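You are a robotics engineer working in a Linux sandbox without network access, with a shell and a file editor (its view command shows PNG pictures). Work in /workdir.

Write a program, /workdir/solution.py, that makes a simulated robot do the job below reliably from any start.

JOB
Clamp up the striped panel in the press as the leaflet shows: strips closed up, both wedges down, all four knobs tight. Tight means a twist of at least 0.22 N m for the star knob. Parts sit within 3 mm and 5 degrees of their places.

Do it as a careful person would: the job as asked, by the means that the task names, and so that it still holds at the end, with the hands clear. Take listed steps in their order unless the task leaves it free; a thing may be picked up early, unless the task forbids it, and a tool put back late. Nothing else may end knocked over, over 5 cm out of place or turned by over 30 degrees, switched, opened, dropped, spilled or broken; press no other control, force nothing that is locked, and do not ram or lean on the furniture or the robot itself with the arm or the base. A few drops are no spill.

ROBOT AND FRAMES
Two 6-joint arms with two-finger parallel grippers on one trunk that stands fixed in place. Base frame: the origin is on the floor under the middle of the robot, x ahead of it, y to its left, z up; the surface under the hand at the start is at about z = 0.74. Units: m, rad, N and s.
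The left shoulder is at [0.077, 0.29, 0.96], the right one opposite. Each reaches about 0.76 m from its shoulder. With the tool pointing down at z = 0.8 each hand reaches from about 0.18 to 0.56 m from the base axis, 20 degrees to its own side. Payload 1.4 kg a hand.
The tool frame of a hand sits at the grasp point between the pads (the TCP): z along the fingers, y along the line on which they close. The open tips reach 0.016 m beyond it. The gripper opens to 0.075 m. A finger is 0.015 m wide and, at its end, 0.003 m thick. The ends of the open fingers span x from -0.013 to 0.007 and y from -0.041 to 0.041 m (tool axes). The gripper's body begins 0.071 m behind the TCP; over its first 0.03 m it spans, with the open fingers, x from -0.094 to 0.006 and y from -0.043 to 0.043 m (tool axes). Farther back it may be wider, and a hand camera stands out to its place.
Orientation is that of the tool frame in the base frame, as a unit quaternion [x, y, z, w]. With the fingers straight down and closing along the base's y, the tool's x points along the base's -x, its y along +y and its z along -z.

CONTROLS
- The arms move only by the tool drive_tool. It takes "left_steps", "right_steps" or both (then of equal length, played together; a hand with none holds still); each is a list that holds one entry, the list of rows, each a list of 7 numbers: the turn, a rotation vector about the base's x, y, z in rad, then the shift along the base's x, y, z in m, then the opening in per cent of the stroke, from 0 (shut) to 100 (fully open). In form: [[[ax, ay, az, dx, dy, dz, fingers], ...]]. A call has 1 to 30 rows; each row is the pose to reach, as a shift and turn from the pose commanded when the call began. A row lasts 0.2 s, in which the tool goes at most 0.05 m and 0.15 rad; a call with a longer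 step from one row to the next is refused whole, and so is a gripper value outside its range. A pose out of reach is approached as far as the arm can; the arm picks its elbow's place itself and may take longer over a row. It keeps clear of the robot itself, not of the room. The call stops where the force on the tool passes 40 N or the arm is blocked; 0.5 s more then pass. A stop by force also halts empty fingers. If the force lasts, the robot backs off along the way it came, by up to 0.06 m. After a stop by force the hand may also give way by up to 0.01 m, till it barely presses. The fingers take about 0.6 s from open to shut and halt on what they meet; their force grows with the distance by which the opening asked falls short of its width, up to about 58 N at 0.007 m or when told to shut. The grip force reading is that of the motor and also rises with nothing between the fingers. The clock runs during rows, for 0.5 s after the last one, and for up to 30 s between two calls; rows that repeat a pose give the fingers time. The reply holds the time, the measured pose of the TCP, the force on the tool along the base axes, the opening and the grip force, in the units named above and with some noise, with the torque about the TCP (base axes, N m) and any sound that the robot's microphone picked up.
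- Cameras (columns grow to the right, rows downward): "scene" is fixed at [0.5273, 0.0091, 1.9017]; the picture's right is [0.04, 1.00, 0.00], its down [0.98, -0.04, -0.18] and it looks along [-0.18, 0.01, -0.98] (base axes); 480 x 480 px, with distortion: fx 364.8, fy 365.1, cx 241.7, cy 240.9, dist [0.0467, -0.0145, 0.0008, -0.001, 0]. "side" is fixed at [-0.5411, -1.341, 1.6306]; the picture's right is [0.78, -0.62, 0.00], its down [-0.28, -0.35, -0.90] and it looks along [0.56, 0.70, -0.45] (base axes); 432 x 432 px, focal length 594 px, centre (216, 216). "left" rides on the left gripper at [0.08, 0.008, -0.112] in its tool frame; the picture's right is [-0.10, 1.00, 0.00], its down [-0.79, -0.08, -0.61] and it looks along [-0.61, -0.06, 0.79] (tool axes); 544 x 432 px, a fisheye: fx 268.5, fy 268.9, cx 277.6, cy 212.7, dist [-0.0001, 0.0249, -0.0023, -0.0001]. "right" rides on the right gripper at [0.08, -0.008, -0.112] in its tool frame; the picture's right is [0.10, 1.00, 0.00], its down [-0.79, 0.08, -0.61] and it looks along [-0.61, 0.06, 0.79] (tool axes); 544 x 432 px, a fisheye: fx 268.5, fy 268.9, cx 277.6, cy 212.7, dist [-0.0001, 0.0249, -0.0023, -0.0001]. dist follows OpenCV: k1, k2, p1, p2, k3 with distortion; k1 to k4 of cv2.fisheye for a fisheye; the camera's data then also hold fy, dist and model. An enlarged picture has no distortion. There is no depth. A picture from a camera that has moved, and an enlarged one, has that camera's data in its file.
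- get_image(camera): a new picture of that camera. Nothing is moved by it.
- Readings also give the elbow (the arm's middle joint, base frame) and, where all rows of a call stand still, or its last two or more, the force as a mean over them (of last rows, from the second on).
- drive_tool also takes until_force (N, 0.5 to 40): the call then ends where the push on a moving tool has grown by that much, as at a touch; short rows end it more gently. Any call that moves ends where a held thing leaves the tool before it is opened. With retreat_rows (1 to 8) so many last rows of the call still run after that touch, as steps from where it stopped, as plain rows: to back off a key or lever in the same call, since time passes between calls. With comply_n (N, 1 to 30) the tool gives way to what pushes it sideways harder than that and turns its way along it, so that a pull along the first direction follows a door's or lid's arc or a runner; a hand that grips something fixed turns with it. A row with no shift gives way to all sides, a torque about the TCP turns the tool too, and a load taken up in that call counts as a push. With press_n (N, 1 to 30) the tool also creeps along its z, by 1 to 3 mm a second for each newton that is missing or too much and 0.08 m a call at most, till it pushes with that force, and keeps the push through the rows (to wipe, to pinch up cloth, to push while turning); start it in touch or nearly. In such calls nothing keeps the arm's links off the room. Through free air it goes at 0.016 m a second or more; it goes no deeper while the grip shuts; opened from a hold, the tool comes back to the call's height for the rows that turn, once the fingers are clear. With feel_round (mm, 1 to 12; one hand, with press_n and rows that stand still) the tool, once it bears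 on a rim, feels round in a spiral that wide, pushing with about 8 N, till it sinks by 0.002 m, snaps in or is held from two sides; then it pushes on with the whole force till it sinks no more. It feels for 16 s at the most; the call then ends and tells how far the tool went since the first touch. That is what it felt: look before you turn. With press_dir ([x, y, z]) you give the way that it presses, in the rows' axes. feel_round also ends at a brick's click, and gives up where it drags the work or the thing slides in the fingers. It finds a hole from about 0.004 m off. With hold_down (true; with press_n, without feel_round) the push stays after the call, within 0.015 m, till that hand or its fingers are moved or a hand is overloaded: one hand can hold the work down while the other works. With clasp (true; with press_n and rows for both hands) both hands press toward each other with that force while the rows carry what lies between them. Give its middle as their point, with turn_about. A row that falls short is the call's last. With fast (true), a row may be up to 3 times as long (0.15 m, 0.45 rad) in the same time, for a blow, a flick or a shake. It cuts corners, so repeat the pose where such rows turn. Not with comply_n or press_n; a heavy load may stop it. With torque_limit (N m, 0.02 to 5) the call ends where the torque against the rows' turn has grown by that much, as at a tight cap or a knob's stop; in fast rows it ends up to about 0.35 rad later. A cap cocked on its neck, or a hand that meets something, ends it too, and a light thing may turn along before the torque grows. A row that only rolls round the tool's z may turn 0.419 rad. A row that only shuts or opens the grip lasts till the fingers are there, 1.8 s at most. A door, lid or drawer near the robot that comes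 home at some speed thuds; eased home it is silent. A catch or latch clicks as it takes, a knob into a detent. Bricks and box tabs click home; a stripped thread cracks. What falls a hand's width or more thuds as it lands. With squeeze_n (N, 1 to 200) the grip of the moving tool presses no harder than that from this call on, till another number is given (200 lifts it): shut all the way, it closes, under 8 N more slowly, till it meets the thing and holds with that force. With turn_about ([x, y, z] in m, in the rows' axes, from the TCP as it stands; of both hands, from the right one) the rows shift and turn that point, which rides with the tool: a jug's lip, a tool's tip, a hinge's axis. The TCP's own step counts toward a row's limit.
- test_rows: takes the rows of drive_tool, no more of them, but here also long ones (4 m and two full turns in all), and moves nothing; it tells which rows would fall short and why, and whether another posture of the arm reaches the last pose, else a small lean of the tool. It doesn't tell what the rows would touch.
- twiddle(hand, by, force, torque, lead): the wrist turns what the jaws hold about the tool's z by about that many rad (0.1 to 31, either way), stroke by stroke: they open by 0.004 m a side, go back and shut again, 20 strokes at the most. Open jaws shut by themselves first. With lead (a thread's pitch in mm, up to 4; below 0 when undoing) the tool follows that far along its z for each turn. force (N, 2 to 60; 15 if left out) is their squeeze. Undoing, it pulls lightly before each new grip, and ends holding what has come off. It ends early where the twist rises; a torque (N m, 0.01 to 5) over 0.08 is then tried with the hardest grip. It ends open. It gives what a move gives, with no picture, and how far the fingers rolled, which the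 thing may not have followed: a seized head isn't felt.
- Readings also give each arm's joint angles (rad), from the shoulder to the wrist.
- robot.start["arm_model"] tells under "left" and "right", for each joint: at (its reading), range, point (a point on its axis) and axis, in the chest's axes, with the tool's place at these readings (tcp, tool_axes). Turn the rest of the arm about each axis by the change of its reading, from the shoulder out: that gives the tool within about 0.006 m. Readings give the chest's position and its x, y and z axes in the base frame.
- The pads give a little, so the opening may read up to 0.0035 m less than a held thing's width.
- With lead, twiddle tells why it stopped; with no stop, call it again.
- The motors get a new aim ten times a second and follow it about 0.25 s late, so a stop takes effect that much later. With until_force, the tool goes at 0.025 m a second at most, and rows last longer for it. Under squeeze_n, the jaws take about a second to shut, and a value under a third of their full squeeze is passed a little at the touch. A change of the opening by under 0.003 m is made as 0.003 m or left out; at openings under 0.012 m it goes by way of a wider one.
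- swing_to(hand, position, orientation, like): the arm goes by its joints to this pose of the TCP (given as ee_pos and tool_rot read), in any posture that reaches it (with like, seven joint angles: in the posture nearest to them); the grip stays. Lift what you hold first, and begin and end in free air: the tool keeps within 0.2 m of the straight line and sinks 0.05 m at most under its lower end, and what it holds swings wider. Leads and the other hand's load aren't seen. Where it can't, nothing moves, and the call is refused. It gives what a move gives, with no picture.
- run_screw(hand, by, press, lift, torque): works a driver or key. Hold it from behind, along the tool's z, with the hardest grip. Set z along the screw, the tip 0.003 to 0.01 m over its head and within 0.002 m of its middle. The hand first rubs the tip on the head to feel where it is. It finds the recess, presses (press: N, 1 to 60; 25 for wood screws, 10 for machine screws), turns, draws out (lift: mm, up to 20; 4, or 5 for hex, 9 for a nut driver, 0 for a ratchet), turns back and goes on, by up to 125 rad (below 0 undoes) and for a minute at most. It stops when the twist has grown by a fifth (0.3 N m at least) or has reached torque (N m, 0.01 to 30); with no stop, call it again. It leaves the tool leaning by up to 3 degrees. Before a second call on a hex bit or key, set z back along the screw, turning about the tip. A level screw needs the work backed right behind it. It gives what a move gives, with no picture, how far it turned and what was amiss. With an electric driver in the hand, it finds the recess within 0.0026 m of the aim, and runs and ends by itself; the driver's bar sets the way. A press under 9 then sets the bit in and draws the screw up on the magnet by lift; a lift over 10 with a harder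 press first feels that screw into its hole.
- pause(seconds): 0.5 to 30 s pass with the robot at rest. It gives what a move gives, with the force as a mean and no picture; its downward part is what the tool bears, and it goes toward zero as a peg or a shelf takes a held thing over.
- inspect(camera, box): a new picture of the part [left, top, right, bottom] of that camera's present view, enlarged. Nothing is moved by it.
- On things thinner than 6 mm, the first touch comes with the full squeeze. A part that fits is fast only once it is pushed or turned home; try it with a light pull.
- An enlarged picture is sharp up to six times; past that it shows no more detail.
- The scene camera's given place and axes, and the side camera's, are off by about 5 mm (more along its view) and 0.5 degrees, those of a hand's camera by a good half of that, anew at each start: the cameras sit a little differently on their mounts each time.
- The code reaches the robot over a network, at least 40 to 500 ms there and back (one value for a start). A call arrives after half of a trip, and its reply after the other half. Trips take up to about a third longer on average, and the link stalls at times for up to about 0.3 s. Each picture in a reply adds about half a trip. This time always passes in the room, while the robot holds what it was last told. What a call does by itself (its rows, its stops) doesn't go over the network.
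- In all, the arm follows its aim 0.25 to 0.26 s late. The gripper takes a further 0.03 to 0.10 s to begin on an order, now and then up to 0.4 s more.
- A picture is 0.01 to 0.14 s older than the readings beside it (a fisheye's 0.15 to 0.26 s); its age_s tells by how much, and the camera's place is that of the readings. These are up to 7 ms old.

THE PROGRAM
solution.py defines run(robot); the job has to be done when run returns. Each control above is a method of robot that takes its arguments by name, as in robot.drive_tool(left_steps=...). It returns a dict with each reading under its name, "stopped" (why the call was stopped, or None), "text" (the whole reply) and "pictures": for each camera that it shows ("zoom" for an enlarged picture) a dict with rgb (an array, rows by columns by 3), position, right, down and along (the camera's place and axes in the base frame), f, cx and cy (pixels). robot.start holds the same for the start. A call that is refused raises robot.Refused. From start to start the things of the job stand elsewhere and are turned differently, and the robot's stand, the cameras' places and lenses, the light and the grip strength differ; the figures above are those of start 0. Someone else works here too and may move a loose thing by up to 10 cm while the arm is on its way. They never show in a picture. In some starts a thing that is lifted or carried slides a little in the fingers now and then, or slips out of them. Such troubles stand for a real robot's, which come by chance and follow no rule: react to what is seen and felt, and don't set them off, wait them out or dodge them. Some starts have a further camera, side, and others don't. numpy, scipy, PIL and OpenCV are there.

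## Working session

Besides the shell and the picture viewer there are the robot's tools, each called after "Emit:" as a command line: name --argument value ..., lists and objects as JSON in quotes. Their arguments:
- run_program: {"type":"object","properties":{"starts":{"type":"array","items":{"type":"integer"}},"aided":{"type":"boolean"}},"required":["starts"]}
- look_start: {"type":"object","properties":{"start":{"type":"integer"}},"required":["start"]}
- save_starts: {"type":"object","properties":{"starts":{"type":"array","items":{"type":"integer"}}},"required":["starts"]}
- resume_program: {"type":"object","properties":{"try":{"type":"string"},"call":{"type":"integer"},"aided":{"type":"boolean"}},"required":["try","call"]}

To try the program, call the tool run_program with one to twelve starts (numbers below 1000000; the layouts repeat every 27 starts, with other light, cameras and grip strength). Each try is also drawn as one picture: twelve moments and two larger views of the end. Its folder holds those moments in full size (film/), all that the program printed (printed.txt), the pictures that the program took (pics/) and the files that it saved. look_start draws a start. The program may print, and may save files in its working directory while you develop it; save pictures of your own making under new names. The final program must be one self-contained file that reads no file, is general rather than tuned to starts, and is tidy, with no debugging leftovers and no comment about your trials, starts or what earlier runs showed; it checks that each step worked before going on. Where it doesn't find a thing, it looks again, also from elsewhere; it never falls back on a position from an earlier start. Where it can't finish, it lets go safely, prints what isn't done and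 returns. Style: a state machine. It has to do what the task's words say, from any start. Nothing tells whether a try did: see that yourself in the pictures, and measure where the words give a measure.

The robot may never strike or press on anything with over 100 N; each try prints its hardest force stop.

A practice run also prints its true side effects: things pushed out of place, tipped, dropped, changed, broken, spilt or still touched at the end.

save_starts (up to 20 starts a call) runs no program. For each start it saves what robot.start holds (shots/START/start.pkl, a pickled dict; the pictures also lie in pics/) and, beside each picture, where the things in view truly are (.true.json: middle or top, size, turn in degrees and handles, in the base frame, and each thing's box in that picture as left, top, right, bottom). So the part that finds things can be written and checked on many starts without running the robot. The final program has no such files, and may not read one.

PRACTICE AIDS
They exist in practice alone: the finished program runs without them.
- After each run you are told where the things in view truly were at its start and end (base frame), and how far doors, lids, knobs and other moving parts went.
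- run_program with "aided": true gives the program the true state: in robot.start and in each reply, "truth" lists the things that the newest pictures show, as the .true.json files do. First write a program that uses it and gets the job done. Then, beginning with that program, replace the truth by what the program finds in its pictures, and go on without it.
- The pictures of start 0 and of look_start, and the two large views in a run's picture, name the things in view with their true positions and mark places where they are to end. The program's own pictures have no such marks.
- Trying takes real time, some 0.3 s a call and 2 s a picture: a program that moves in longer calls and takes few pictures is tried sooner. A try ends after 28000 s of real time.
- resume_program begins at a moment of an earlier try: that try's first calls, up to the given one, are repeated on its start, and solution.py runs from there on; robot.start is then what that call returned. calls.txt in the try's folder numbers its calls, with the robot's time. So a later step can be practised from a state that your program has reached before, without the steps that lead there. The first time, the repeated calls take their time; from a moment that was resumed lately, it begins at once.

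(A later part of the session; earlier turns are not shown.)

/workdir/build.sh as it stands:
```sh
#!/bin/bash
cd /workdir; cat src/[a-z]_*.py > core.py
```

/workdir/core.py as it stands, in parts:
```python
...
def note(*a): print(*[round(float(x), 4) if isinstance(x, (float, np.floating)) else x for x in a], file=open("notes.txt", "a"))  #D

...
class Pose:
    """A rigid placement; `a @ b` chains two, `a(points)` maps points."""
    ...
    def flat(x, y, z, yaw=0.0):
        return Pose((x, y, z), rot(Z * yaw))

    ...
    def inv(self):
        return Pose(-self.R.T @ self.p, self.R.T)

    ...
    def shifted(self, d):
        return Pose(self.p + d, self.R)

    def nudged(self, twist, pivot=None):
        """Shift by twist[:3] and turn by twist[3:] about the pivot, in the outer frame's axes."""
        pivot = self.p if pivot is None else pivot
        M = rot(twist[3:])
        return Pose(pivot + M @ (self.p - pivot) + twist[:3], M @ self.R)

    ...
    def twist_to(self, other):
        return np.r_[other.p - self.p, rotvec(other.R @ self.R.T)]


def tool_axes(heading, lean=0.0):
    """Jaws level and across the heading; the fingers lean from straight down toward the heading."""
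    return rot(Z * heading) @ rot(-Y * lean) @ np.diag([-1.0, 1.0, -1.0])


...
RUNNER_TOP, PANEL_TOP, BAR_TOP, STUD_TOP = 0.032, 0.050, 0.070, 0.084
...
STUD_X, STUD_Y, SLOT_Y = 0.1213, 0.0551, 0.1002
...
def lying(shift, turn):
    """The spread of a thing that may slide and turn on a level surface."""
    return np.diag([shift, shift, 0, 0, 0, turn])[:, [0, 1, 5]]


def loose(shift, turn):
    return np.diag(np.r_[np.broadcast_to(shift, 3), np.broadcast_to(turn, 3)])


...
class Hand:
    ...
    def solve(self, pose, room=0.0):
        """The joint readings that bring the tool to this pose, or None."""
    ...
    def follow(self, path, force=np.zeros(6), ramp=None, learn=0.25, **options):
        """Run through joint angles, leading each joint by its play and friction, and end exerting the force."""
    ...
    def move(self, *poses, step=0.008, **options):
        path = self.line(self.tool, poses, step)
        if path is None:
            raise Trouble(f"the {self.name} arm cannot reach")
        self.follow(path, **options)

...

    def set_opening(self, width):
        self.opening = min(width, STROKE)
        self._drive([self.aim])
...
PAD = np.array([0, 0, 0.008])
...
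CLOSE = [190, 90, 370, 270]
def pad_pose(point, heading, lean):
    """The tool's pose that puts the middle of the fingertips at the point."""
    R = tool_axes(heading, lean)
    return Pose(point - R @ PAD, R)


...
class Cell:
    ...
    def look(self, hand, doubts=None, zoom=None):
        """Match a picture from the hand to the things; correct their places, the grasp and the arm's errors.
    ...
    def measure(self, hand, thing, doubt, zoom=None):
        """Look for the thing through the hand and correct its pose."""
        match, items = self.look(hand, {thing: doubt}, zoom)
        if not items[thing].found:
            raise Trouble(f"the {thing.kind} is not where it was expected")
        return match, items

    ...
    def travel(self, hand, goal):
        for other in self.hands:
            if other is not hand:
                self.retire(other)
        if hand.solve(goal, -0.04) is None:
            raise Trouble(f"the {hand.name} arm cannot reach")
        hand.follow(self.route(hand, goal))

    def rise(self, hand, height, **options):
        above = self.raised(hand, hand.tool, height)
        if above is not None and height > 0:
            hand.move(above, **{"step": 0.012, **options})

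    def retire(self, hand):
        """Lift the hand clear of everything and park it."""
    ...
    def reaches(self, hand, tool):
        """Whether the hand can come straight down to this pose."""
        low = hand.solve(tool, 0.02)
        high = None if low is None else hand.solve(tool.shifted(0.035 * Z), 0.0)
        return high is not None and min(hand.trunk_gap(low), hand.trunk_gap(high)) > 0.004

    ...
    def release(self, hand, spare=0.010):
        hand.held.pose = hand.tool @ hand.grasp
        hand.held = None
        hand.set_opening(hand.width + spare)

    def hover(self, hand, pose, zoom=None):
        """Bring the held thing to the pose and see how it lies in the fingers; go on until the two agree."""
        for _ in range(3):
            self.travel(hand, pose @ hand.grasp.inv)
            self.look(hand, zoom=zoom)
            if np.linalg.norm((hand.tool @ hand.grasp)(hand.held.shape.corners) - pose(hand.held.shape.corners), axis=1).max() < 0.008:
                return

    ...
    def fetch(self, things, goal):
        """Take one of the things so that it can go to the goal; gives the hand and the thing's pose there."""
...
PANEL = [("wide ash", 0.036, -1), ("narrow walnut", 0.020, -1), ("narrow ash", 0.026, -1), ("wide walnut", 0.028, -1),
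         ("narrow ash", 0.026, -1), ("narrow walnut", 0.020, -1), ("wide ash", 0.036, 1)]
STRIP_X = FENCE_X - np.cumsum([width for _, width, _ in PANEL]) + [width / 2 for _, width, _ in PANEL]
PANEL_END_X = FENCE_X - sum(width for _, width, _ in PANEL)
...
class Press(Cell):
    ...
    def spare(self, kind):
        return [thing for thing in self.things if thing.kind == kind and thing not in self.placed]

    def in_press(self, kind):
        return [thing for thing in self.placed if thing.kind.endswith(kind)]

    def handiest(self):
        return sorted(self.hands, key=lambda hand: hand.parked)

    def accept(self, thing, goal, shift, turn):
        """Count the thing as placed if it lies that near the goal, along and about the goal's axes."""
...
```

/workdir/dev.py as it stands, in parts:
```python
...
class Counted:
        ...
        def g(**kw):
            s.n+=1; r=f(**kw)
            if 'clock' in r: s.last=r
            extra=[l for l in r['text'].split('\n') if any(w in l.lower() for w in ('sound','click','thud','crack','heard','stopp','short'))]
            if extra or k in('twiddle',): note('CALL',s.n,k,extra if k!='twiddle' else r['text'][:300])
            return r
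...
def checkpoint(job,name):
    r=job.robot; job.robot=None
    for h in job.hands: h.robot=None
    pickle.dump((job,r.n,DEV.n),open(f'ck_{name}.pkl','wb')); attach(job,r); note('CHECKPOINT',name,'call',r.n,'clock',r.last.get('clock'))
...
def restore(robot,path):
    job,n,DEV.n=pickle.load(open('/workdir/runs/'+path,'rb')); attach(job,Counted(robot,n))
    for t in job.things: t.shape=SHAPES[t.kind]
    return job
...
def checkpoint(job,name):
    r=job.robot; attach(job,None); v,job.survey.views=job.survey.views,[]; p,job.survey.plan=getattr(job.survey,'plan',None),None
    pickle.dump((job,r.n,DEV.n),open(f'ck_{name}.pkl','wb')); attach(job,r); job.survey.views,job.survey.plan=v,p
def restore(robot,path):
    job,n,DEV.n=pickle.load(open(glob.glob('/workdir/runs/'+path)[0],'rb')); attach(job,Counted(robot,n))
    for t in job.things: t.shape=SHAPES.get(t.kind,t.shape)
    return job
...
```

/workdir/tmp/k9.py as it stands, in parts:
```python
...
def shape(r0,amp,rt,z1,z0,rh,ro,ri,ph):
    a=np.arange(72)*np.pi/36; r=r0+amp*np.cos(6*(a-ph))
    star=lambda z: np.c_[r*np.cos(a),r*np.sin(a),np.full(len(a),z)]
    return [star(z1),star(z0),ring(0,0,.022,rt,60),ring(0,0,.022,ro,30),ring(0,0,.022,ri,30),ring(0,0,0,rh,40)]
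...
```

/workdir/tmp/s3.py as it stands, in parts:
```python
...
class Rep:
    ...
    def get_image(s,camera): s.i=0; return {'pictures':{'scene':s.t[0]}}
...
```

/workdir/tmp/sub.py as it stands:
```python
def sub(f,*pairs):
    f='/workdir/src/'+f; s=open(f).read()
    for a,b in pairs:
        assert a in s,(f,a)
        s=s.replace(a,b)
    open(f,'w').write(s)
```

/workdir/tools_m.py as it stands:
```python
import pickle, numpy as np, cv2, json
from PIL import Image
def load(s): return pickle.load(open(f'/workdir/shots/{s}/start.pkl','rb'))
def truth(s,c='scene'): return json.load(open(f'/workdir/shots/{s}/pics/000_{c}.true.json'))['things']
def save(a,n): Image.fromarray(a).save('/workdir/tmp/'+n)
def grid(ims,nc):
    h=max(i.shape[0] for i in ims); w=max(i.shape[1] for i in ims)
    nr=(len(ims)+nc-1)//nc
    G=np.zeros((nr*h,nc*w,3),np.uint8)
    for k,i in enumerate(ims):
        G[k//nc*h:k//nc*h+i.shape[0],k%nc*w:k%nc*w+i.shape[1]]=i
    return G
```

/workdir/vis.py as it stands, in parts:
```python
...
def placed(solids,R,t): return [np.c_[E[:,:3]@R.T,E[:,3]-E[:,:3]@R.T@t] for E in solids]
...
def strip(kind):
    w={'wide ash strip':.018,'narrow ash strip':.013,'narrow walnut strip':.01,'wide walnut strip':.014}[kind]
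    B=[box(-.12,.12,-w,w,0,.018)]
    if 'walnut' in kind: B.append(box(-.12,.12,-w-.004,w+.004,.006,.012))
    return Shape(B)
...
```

View /workdir/tmp/a.jpg

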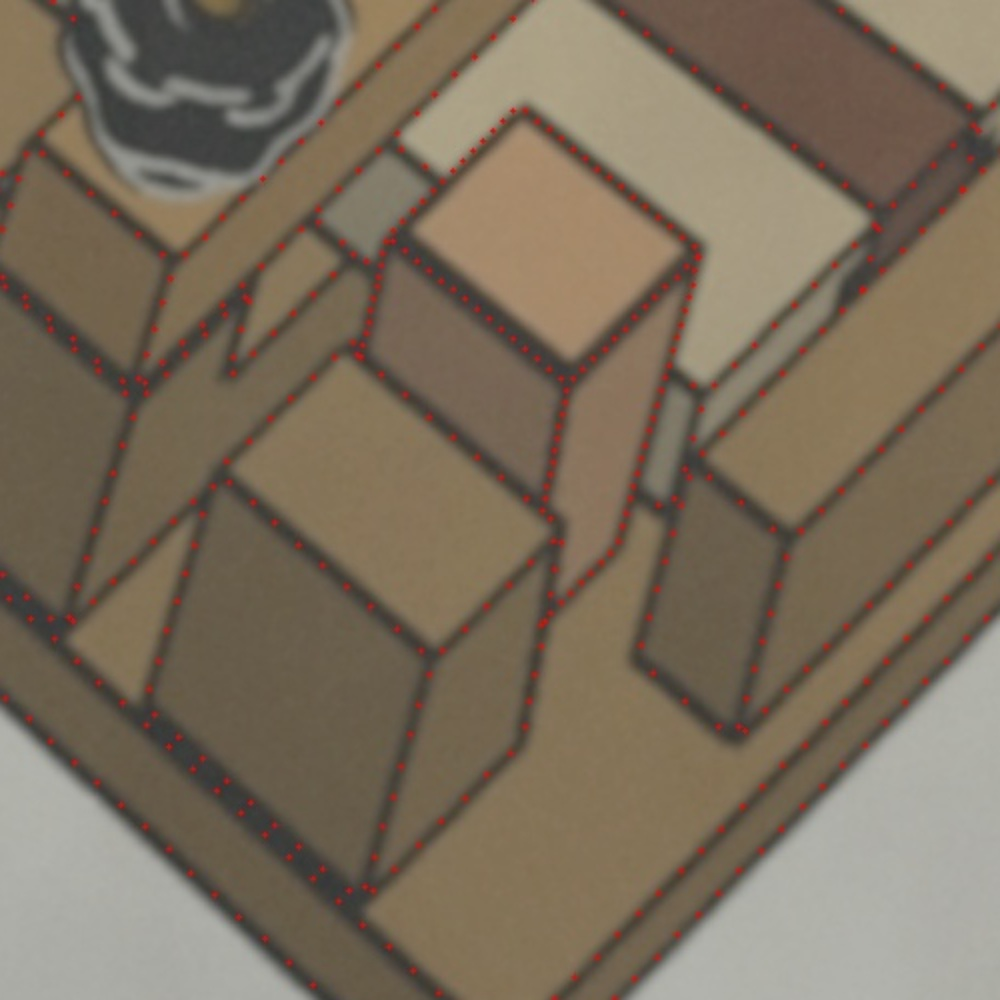

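```bash
cd /workdir; grep -h "pushed, gap" runs/03[01]*/notes.txt | tr '\n' ';'; echo; grep -v "^  pic" runs/038*/notes.txt | sed -n 1,24p | cut -c1-210; sed -n '/STATE CLOSE_STRIP 156/,/STATE SET_WEDGE/p' runs/031*/notes.txt | cut -c1-200
```

```text
pushed, gap 0 1.0832;pushed, gap 1 0.3993;pushed, gap 2 0.4408;pushed, gap 3 1.0282;pushed, gap 4 0.8349;pushed, gap 5 1.3848;pushed, gap 6 0.8871;
FETCH wedge right lean 0.84  cost 0.0 0.0 [ 0.71 -0.33  0.74] direct
move left 23 dq [ -3.02 -14.02   8.17 -10.47  -0.51  -7.97] dp [-0.75  0.21 -0.13] F [0.9 1.4 1. ] [-0.09  0.07  0.02] w 0.0496
move right 26 dq [ -1.26  -8.82  13.04 -13.64  -3.24   2.92] dp [ 0.63 -0.17  2.4 ] F [-5.5 -0.3  1.8] [0.03 0.07 0.07] w 0.0433
look right agree 0.753 cam [ 0.15  0.63 -1.    2.71  0.73 -0.63] [('bar', 14, 0.79, 0.7), ('knob', 112, 0.7, 0.59), ('wedge', 110, 0.81, 0.6), ('wedge', 114, 0.75, 0.56)]
pick wedge seen off [-0.22  0.86  0.    0.    0.   22.21] 0.7
move right 5 dq [ 0.81 -2.26 -3.85  1.38  0.52  5.61] dp [1.22 0.66 2.71] F [ 5.4 -0.5 -0.2] [ 0.02  0.1  -0.05] w 0.0433
move right 4 dq [ 1.85  3.74 -9.51  4.05 -0.84  6.13] dp [1.32 1.58 0.69] F [2.4 0.6 1.1] [-0.02  0.04 -0.09] w 0.0433
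gripped wedge 0.0262 0.027 off [1.42 0.22 2.09]
move right 19 dq [-3.78 -1.4   6.72  3.82  0.53 -7.86] dp [-1.87 -2.06 -1.35] F [ 1.  -0.7  1.5] [-0.07  0.1   0.  ] w 0.0262
look right agree 0.9116 cam [-0.09  1.23 -1.83 -1.46  1.08 -1.41] [('press', 384, 0.78, 0.0), ('wide walnut', 117, 0.97, 0.84), ('wide ash', 133, 0.94, 0.94), ('narrow walnut', 104, 0.93, 0.38), ('wide ash', 11
  grasp change [ -0.41   0.64   1.03  -6.76 -25.39  -3.5 ]
move right 13 dq [-7.16  0.36  1.63  7.16  3.02 -3.68] dp [-0.64 -3.51 -1.03] F [-0.7  0.4  2.3] [-0.02  0.12  0.  ] w 0.0262
move right 3 dq [-0.19 -1.16 -3.1   1.78 -0.05 -1.34] dp [0.92 0.11 1.15] F [ 0.6  0.1 -2.5] [ 0.04 -0.03  0.01] w 0.0342
look right agree 0.9098 cam [-0.18  0.95  0.63 -1.58 -1.59  1.83] [('press', 556, 0.88, 0.0), ('wide walnut', 118, 0.93, 0.67), ('wide ash', 147, 0.85, 0.74), ('narrow walnut', 103, 0.93, 0.26), ('wide ash', 11
ACCEPT wedge [-0.68 -3.15 -5.43  1.35 -2.64  0.31]
H 0.0206
FETCH wedge right lean 0.6  cost 0.0 0.0 [ 0.64 -0.46  0.74] (array([ 0.57, -0.45,  0.74]), 0.0)
move right 18 dq [ 0.69 -0.8  -5.89  4.61  0.19  2.68] dp [0.71 0.32 2.07] F [ 1.1 -0.5  2.3] [ 0.03  0.09 -0.02] w 0.0432
look right agree 0.7549 cam [-0.67 -0.32 -0.78 -0.45  1.07 -0.1 ] [('bar', 51, 0.75, 0.46), ('bar', 34, 0.68, 0.63), ('knob', 111, 0.66, 0.58), ('wedge', 110, 0.88, 0.65)]
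pick wedge seen off [-0.59  2.52  0.    0.    0.    8.18] 0.77
move right 5 dq [-1.1  -1.7   2.5  -2.2  -4.59  3.27] dp [0.2  0.19 0.29] F [-0.6 -0.3  0.3] [ 0.01  0.04 -0.02] w 0.0432
move right 3 dq [ 0.94 -0.37 -1.73  2.73 -2.26 -1.47] dp [0.17 0.86 0.52] F [-1.3  0.8  2.2] [0.05 0.05 0.  ] w 0.0432
gripped wedge 0.026 0.027 off [-0.03  1.17  0.58]
move right 22 dq [ -6.92  -6.66  21.42 -19.7    1.56  -5.63] dp [-1.42 -3.76 -1.92] F [-0.8  0.4  0.8] [ 0.03  0.01 -0.01] w 0.026
STATE CLOSE_STRIP 156 330.3
move left 23 dq [ -1.23   8.14 -11.64   7.83  -1.83   1.31] dp [ 0.79 -0.47 -0.77] F [ 0.1 -0.6  1.7] [ 0.03  0.06 -0.03] w 0.0496
move left 4 dq [-0.72  1.59 -6.55 10.27 -2.08  1.84] dp [-0.33  0.21  0.66] F [0.3 1.5 1.3] [ 0.05  0.07 -0.05] w 0.0496
move left 2 dq [ 3.77 -0.43 -3.05 10.4  -2.16  5.04] dp [-2.47 -0.85  0.65] F [-4.3  3.6  0.2] [-0.02 -0.05  0.07] w 0.0496
move left 4 dq [-1.19 -0.43 -3.43  1.5   6.85  4.72] dp [1.78 0.43 1.12] F [-7.2 -3.1  3.9] [0.12 0.01 0.14] w 0.0496
move left 1 dq [-0.82  4.49 -2.81  2.05 -6.09  5.04] dp [-0.62 -0.48 -1.42] F [ 6.6 -4.6 -1.2] [ 0.05  0.07 -0.08] w 0.0496
move left 4 dq [ 0.62  0.24  1.53 -1.17 -1.52 -0.79] dp [-0.54 -0.19 -0.5 ] F [ 0.1 -1.2 -2.3] [-0.05 -0.06 -0.01] w 0.0496
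look left agree 0.9299 cam [-0.11 -0.3  -0.3   0.55 -0.31 -0.72] [('press', 674, 0.86, 0.0), ('bar', 156, 0.99, 0.85), ('wide walnut', 79, 0.97, 0.77), ('wide ash', 185, 0.98, 0.97), ('narrow walnut',
  pic 36
pushed, gap 6 0.8871
STATE SET_WEDGE 163 343.1
```

```bash
cd /workdir; ls runs/038*/m*.jpg | tr '\n' ' '; python -c "
import cv2,glob,numpy as np
f=sorted(glob.glob('runs/038_start3/m*.jpg'))
a=[cv2.imread(f[k]) for k in (2,-1)]; print([x.shape for x in a])
cv2.imwrite('tmp/a.jpg',np.hstack([x[:,x.shape[1]//2:] for x in a]))"
```

```text
runs/038_start3/m037.jpg runs/038_start3/m038.jpg runs/038_start3/m039.jpg runs/038_start3/m040.jpg runs/038_start3/m041.jpg runs/038_start3/m042.jpg runs/038_start3/m043.jpg runs/038_start3/m044.jpg runs/038_start3/m045.jpg runs/038_start3/m046.jpg runs/038_start3/m047.jpg runs/038_start3/m048.jpg runs/038_start3/m049.jpg runs/038_start3/m050.jpg runs/038_start3/m051.jpg [(816, 1632, 3), (816, 1632, 3)]
```

View /workdir/tmp/a.jpg

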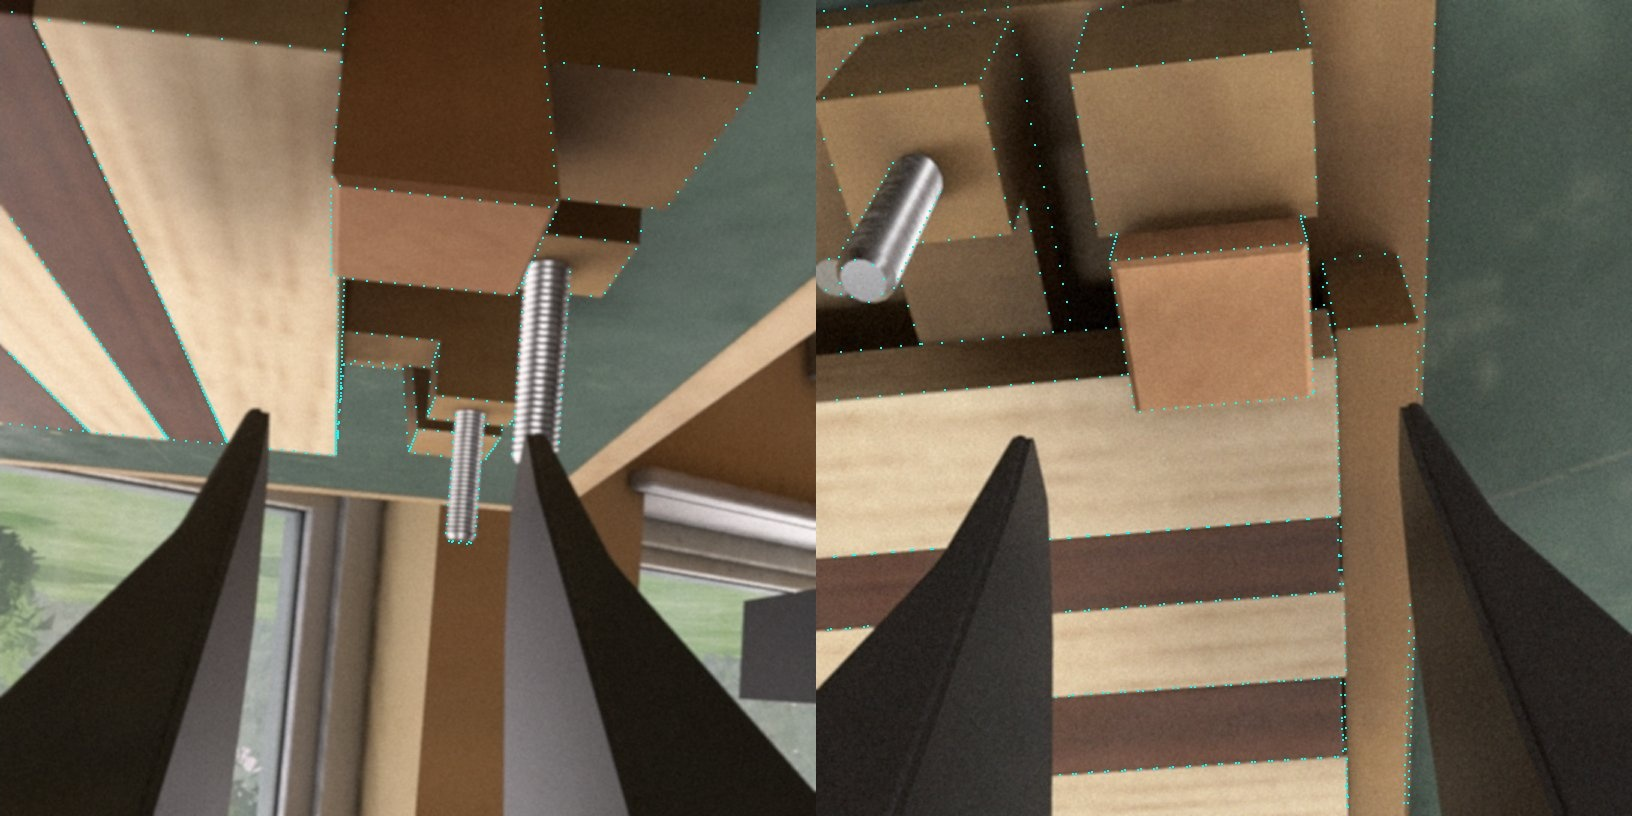

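```bash
cd /workdir/tmp; python - <<'E'
from sub import sub
sub('d_hand.py',('''    def set_opening(self, width):''','''    def trim(self, pose, within=0.0006, times=4):
        """Creep to the pose by the readings, learning how much friction each joint has here."""
        goal = self.solve(pose, -0.04)
        for _ in range(times if goal is not None else 0):
            miss = self.tool.twist_to(pose)
            if np.linalg.norm(miss[:3]) + 0.05 * np.linalg.norm(miss[3:]) < within:
                return
            self.follow([goal], learn=0.8)

    def set_opening(self, width):'''))
E
cd ..; ./build.sh; cat > solution.py <<'E'
import sys; sys.path.insert(0,'/workdir')
from dev import *
import core
def rep(job,tag):
    T=job.robot.get_image(camera='scene')['truth']
    note('TRUTH',tag,[(t['name'][:12],t['centre'],t['yaw']) for t in sorted(T,key=lambda t:-t['centre'][0]) if t['centre'][2]>.77 and t['centre'][0]<job.press.pose.p[0]-.03 and ('wedge' in t['name'] or 'strip' in t['name'])])
def ease(self):
    k=6; strip,width,press=self.placed[k],PANEL[k][1],self.press.pose
    def behind(x,lean): return press @ pad_pose(np.array([x - width / 2 - 0.012, 0, RUNNER_TOP + 0.0135]), 0, lean)
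    x = min(press.inv(strip.pose(strip.shape.corners))[:, 0].min() + strip.shape.high[1], STRIP_X[k]) - 0.008
    hand,lean=self.handiest()[0],.35
    hand.opening=.05
    self.travel(hand, behind(x, lean).shifted(0.03 * Z))
    hand.move(behind(x, lean))
    tool=behind(STRIP_X[k]-.008,lean)
    hand.move(tool,step=.004)
    for _ in range(6):
        hand.trim(tool)
        strip.pose=press@Pose.flat(max(press.inv(hand.tool(PAD))[0]+.012+width/2,press.inv(strip.pose.p)[0]),press.inv(strip.pose.p)[1],RUNNER_TOP,strip.pose.yaw-press.yaw)
        self.measure(hand,strip,lying(.002,.01))
        ends=press.inv(strip.pose(np.outer([-1,1],SLOT_Y*X))); ends=ends[np.argsort(ends[:,1])]; g=STRIP_X[k]-ends[:,0]
        note('GAPS',g*1e3)
        if g.max()<.003: break
        tool=hand.tool.nudged(np.r_[press.R[:,0]*.8*(g.mean()-.002),0,0,(g[0]-g[1])/.2],hand.tool(PAD))
    hand.move(hand.tool.shifted(-.006*X),learn=0); self.rise(hand,.04)
    self.measure(hand,strip,lying(.002,.01)); note('GAPS after',(STRIP_X[k]-press.inv(strip.pose(np.outer([-1,1],SLOT_Y*X)))[:,0])*1e3)
def drop(self,side):
    hand, goal = self.fetch(self.spare("wedge"), self.press.pose @ Pose.flat(PANEL_END_X - 0.0135, side * SLOT_Y, .0225))
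    wedge = hand.held
    self.hover(hand, goal @ Pose((-0.0042, 0, 0.04)), CLOSE)
    for z in (.033,.014):
        tool=goal @ Pose((-.0042+(.033-z)*.07,0,z)) @ hand.grasp.inv
        hand.move(tool,step=.004); hand.trim(tool)
        if z>.02: self.look(hand,zoom=CLOSE)
    self.release(hand, 0.008)
    wedge.pose=goal@Pose((-.001,0,.008))
    self.rise(hand, 0.03)
    self.measure(hand, wedge, loose([0.0015, 0.0015, 0.006], 0.02), CLOSE)
    self.accept(wedge, goal, [0.005, 0.004, 0.02], [0.1, 0.1, 0.1])
def tap(self,wedge,level):
    press=self.press.pose
    top = wedge.pose((0.001, 0, 0.045))
    poses = [Pose(top, tool_axes(heading, lean)) @ Pose((0, 0, -0.0155)) for lean in (0.05, 0.2, -0.1, 0.35) for heading in (0, -0.4, 0.4)]
    hand, tool = next(((hand, tool) for tool in poses for hand in self.handiest() if self.reaches(hand, tool)), (None, None))
    hand.opening=.016
    self.travel(hand, tool.shifted(0.015 * Z)); hand.move(tool.shifted(.006*Z),step=.003); hand.trim(tool.shifted(.003*Z))
    for _ in range(8):
        self.measure(hand, wedge, loose([0.0006, 0.001, 0.002], [0.015, 0.005, 0.015]), CLOSE)
        at=press.inv(wedge.pose.p); tip=hand.tool((0,0,.0155))
        note('TAP wedge',at*1e3,'tip',(tip-wedge.pose((0,0,.045)))*1e3)
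        over=at[2]-level
        if over<.0007: break
        step=min(max(tip[2]-wedge.pose((0,0,.045))[2],0)+.7*over,.005)
        hand.follow([hand.solve(hand.tool.shifted(-step*Z*f)) for f in (.5,1)],learn=.8)
    hand.move(hand.tool.shifted(.02*Z),step=.012)
    self.measure(hand, wedge, loose([0.0006, 0.001, 0.002], [0.015, 0.005, 0.015]), CLOSE); note('TAP end',press.inv(wedge.pose.p)*1e3)
def run(robot):
    job=restore(robot,'031_start3/ck_156.pkl')
    ease(job); rep(job,'eased')
    for s in (-1,1): drop(job,s)
    for w in job.in_press('wedge'): tap(job,w,.023)
    for h in job.hands: job.retire(h)
    rep(job,'tapped'); job.closed=7; job.driven=True; checkpoint(job,job.robot.n)
E
```

```text
(no output)
```

Emit:
resume_program --try "031_start3" --call 156 --aided true

```text
start 3: the program crashed; ended at 457 s after 86 calls; force stops 0; side effects: none; picture: runs/039_start3/film.png
truly, at the start (base frame, m): wide ash strip middle [0.475, 0.296, 0.749], turned 0.0 degrees; narrow walnut strip middle [0.465, 0.482, 0.749], turned 175.0 degrees; narrow ash strip middle [0.489, -0.21, 0.749], turned 0.0 degrees; wide walnut strip middle [0.475, -0.271, 0.749], turned -1.0 degrees; narrow ash strip middle [0.482, 0.235, 0.749], turned 0.0 degrees; narrow walnut strip middle [0.45, 0.16, 0.749], turned -1.0 degrees; wide ash strip middle [0.475, 0.419, 0.749], turned -180.0 degrees; press wedge middle [0.706, -0.332, 0.763], turned 164.0 degrees; oak clamping bar middle [0.485, -0.336, 0.75], turned -90.0 degrees; press wedge middle [0.635, -0.465, 0.763], turned -31.0 degrees; oak clamping bar middle [0.485, -0.394, 0.75], turned -90.0 degrees; star knob middle [0.314, -0.353, 0.751], turned 82.0 degrees; star knob middle [0.422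, -0.491, 0.751], turned -149.0 degrees; star knob middle [0.334, -0.455, 0.751], turned -92.0 degrees; star knob middle [0.692, -0.403, 0.751], turned -127.0 degrees; model divider middle [0.395, -0.623, 0.8], turned -90.0 degrees
truly, at the end (base frame, m): wide ash strip middle [0.605, -0.02, 0.781], turned -90.0 degrees; narrow walnut strip middle [0.477, -0.02, 0.781], turned 90.0 degrees; narrow ash strip middle [0.554, -0.02, 0.781], turned 90.0 degrees; wide walnut strip middle [0.527, -0.021, 0.781], turned 90.0 degrees; narrow ash strip middle [0.5, -0.019, 0.781], turned -90.0 degrees; narrow walnut strip middle [0.577, -0.021, 0.781], turned -90.0 degrees; wide ash strip middle [0.448, -0.02, 0.781], turned 90.0 degrees; press wedge middle [0.417, -0.12, 0.783], turned -90.0 degrees; oak clamping bar middle [0.485, -0.336, 0.75], turned -90.0 degrees; press wedge middle [0.4, 0.084, 0.797], turned -87.0 degrees; oak clamping bar middle [0.485, -0.394, 0.75], turned -90.0 degrees; star knob middle [0.314, -0.353, 0.751], turned 82.0 degrees; star knob middle [0.422, -0.491, 0.751], turned -149.0 degrees; star knob middle [0.334, -0.455, 0.751], turned -92.0 degrees; star knob middle [0.692, -0.403, 0.751], turned -127.0 degrees; leaflet middle [0.829, -0.02, 0.873], turned -90.0 degrees
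Traceback (most recent call last):
  File "solution.py", line 60, in run
    for s in (-1,1): drop(job,s)
                     ~~~~^^^^^^^
  File "solution.py", line 38, in drop
    self.measure(hand, wedge, loose([0.0015, 0.0015, 0.006], 0.02), CLOSE)
    ~~~~~~~~~~~~^^^^^^^^^^^^^^^^^^^^^^^^^^^^^^^^^^^^^^^^^^^^^^^^^^^^^^^^^^
  File "/workdir/core.py", line 1204, in measure
    raise Trouble(f"the {thing.kind} is not where it was expected")
core.Trouble: the wedge is not where it was expected
```

```bash
cd /workdir; cat runs/039*/printed.txt | tail -3; grep -v "^  pic\|^look\|grasp change\|retry" runs/039*/notes.txt | sed 's/ F \[.*//' | cut -c1-260
```

```text
  File "/workdir/core.py", line 1204, in measure
    raise Trouble(f"the {thing.kind} is not where it was expected")
core.Trouble: the wedge is not where it was expected
move left 23 dq [-1.17  5.   -4.92  0.54 -2.97 -0.69] dp [ 0.61 -0.51 -0.96]
move left 4 dq [-0.69  0.28 -4.54  4.98 -3.22  0.22] dp [ 0.08 -0.42  0.86]
move left 4 dq [ 2.3  -3.85  7.62  0.73 -0.01  1.86] dp [-2.29  0.66 -0.26]
move left 1 dq [ 2.3   0.83 -4.33  8.07 -1.98 -1.31] dp [-1.39 -0.56  0.48]
move left 1 dq [ 2.12  0.83 -2.27  7.04 -1.12  2.19] dp [-1.56 -0.23 -0.01]
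move left 1 dq [ 1.57 -0.15 -2.08  5.67 -0.87  0.39] dp [-1.05 -0.23  0.42]
move left 1 dq [ 0.5  -2.31  3.65 -1.37 -0.5   0.39] dp [-0.61  0.13  0.13]
GAPS [8.4  7.77]
move left 1 dq [-3.09 -0.98 -5.52 11.25 -8.81 -1.34] dp [-0.5   0.49  1.5 ]
move left 1 dq [ 0.19  0.41 -5.95  5.34 -0.87  0.45] dp [ 0.32 -0.68  1.19]
move left 1 dq [ 2.67 -0.83  7.84 -9.73  2.77 -1.62] dp [-0.68 -0.34 -1.36]
move left 1 dq [ 1.85 -0.83  8.07 -7.76  1.53  3.6 ] dp [-0.95 -0.06 -1.48]
GAPS [3.35 3.22]
move left 1 dq [-2.37 -1.23  0.97  1.48 -7.08 -2.04] dp [-0.4   0.38  0.22]
move left 1 dq [-1.51 -0.68 -1.55  0.91 -2.71 -2.04] dp [ 0.47 -0.02  0.66]
move left 1 dq [ 0.61  1.26 -1.79 -1.36 -0.8  -2.04] dp [ 0.24 -0.72 -0.09]
move left 1 dq [-0.38  1.26 10.   -1.36 -0.8  -0.94] dp [-2.34  2.42 -3.1 ]
GAPS [1.92 2.24]
move left 1 dq [ -0.     1.31  -2.08 -13.07   7.11   1.77] dp [ 3.42 -1.77  0.38]
move left 4 dq [  0.95  -5.86  13.07 -14.76   0.53  -0.55] dp [-0.17 -0.3  -0.42]
GAPS after [1.99 2.33]
TRUTH eased [('narrow walnu', [0.477, -0.02, 0.781], 90.0), ('wide ash str', [0.448, -0.02, 0.781], 90.0)]
FETCH wedge right lean 0.84  cost 0.0 0.0 [ 0.71 -0.33  0.74] direct
move left 25 dq [ -4.79  -6.99 -11.52  -5.39   3.47   3.82] dp [-0.86  3.58  3.07]
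move right 26 dq [ 0.28 -6.71  1.85 -8.1   2.27 -0.81] dp [ 1.96 -0.26  4.71]
pick wedge seen off [ 0.89  0.42  0.    0.    0.   -0.12] 0.75
move right 5 dq [-0.26 -3.82 -0.71  4.34  0.02  0.94] dp [-0.01 -0.14  2.06]
move right 3 dq [-0.3  -6.23  5.04 -0.02 -0.01  0.91] dp [-0.27 -0.16  2.  ]
gripped wedge 0.0258 0.027 off [ 1.68 -0.32  0.52]
move right 21 dq [ -2.54   4.15   6.67 -12.95  -0.31  -5.19] dp [ 0.61 -0.88 -2.71]
move right 2 dq [ -0.52   1.58   5.73 -10.25   1.64   0.83] dp [ 0.11 -0.41 -1.77]
move right 1 dq [1.1  1.58 1.08 3.15 1.64 0.83] dp [-1.37 -0.09 -1.11]
move right 1 dq [ 1.1  -2.78 -0.12  2.08 -2.   -3.02] dp [-0.22  0.65  1.17]
move right 1 dq [ -0.61  -2.78 -10.87   0.55   0.03  -0.96] dp [4.09 0.61 3.7 ]
move right 1 dq [-0.61  2.52 -2.3  -4.65  0.09  4.07] dp [ 1.4   0.08 -0.22]
move right 5 dq [-0.03  3.66 -3.23  1.85 -3.75 -1.91] dp [ 0.17  0.57 -0.32]
move right 1 dq [ 1.56  3.66 -3.05 -0.01 -3.55 -0.65] dp [ 0.18  1.18 -0.32]
move right 1 dq [-0.74  0.27  1.56 -2.01 -3.4  -0.65] dp [-0.18  0.16 -0.09]
move right 3 dq [-0.22 -3.88  2.11 -9.64  5.07  4.8 ] dp [ 1.8  -0.41  0.8 ]
ACCEPT wedge [-0.96  0.03 -1.4  23.54 -1.26  9.25]
FETCH wedge right lean 0.6  cost 0.0 0.0 [ 0.64 -0.46  0.74] (array([ 0.57, -0.45,  0.74]), 0.0)
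move right 17 dq [-4.9  -6.46  8.32  5.04  0.02  0.04] dp [-3.09 -2.24  0.42]
pick wedge seen off [ 1.31  1.63  0.    0.    0.   -9.1 ] 0.64
move right 5 dq [-1.61 -5.58 -2.06  6.54  1.18 -4.67] dp [-0.45 -1.32  3.37]
move right 4 dq [-1.23 -4.84  0.41  4.15  0.22 -5.87] dp [-0.55 -0.94  2.3 ]
gripped wedge 0.0258 0.027 off [0.46 0.31 0.61]
move right 18 dq [ -2.93  -3.37  19.2  -12.5    5.55  -2.3 ] dp [-2.36 -2.05 -2.91]
move right 5 dq [ 0.02  1.56 -5.43 10.48  1.48  3.84] dp [-1.01 -0.02  0.53]
move right 3 dq [ 1.04  2.41  0.59 -0.27  0.15 -0.44] dp [-0.27  0.59 -1.36]
FETCH wedge right lean 0.3  cost 0.0 0.0 [ 0.57 -0.45  0.74] direct
move right 20 dq [ 1.29  2.67  9.86 -7.95  0.85  2.49] dp [-0.8   0.96 -3.88]
pick wedge seen off [ 0.35 -0.48  0.    0.    0.   15.76] 0.85
move right 4 dq [  0.25   5.54 -17.88  15.84  -0.76   2.98] dp [0.37 0.28 1.67]
move right 3 dq [  0.53   5.03 -15.08  12.95   1.65   3.14] dp [0.34 0.03 1.22]
gripped wedge 0.0289 0.03 off [-0.65 -0.63  1.08]
move right 26 dq [  2.6  -11.56  -3.14   2.28   5.21   2.52] dp [0.61 1.48 6.64]
move right 4 dq [  0.08  -2.31 -12.67  10.05  -3.98   2.55] dp [0.03 1.18 4.39]
move right 3 dq [-1.02  1.59  5.3  -6.82 -1.39 -1.36] dp [ 0.31 -0.17 -2.11]
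move right 1 dq [-0.57  0.31  4.34 -5.64 -1.39 -1.29] dp [ 0.21  0.07 -1.23]
move right 1 dq [-0.57 -3.82  5.14 -5.64 -1.15 -1.29] dp [0.43 0.25 0.62]
move right 1 dq [ -0.41   3.   -21.79  20.31   3.69   2.31] dp [ 0.7  -0.37  4.04]
move right 1 dq [ 1.83  1.45 -5.61 -2.63 -0.62 -2.48] dp [0.5  1.98 0.85]
move right 5 dq [  1.06 -18.25 -13.04   4.84   2.98   7.69] dp [ 3.03  3.63 12.65]
move right 1 dq [  1.06 -18.27  -9.31   1.03   2.98   4.32] dp [ 3.03  3.47 11.72]
move right 1 dq [  0.83 -18.27  -8.66  -0.41   1.34  -0.86] dp [ 3.05  3.48 11.56]
move right 1 dq [  0.73 -18.27  -7.59  -1.06   1.34   2.38] dp [ 3.01  3.51 11.29]
move right 1 dq [ -1.35 -20.84  -0.65  -4.75  -2.11   2.38] dp [ 3.01  2.78 10.77]
move right 3 dq [-1.21  6.38 -2.51  7.74  0.02  0.1 ] dp [-0.94 -1.88 -2.64]
```

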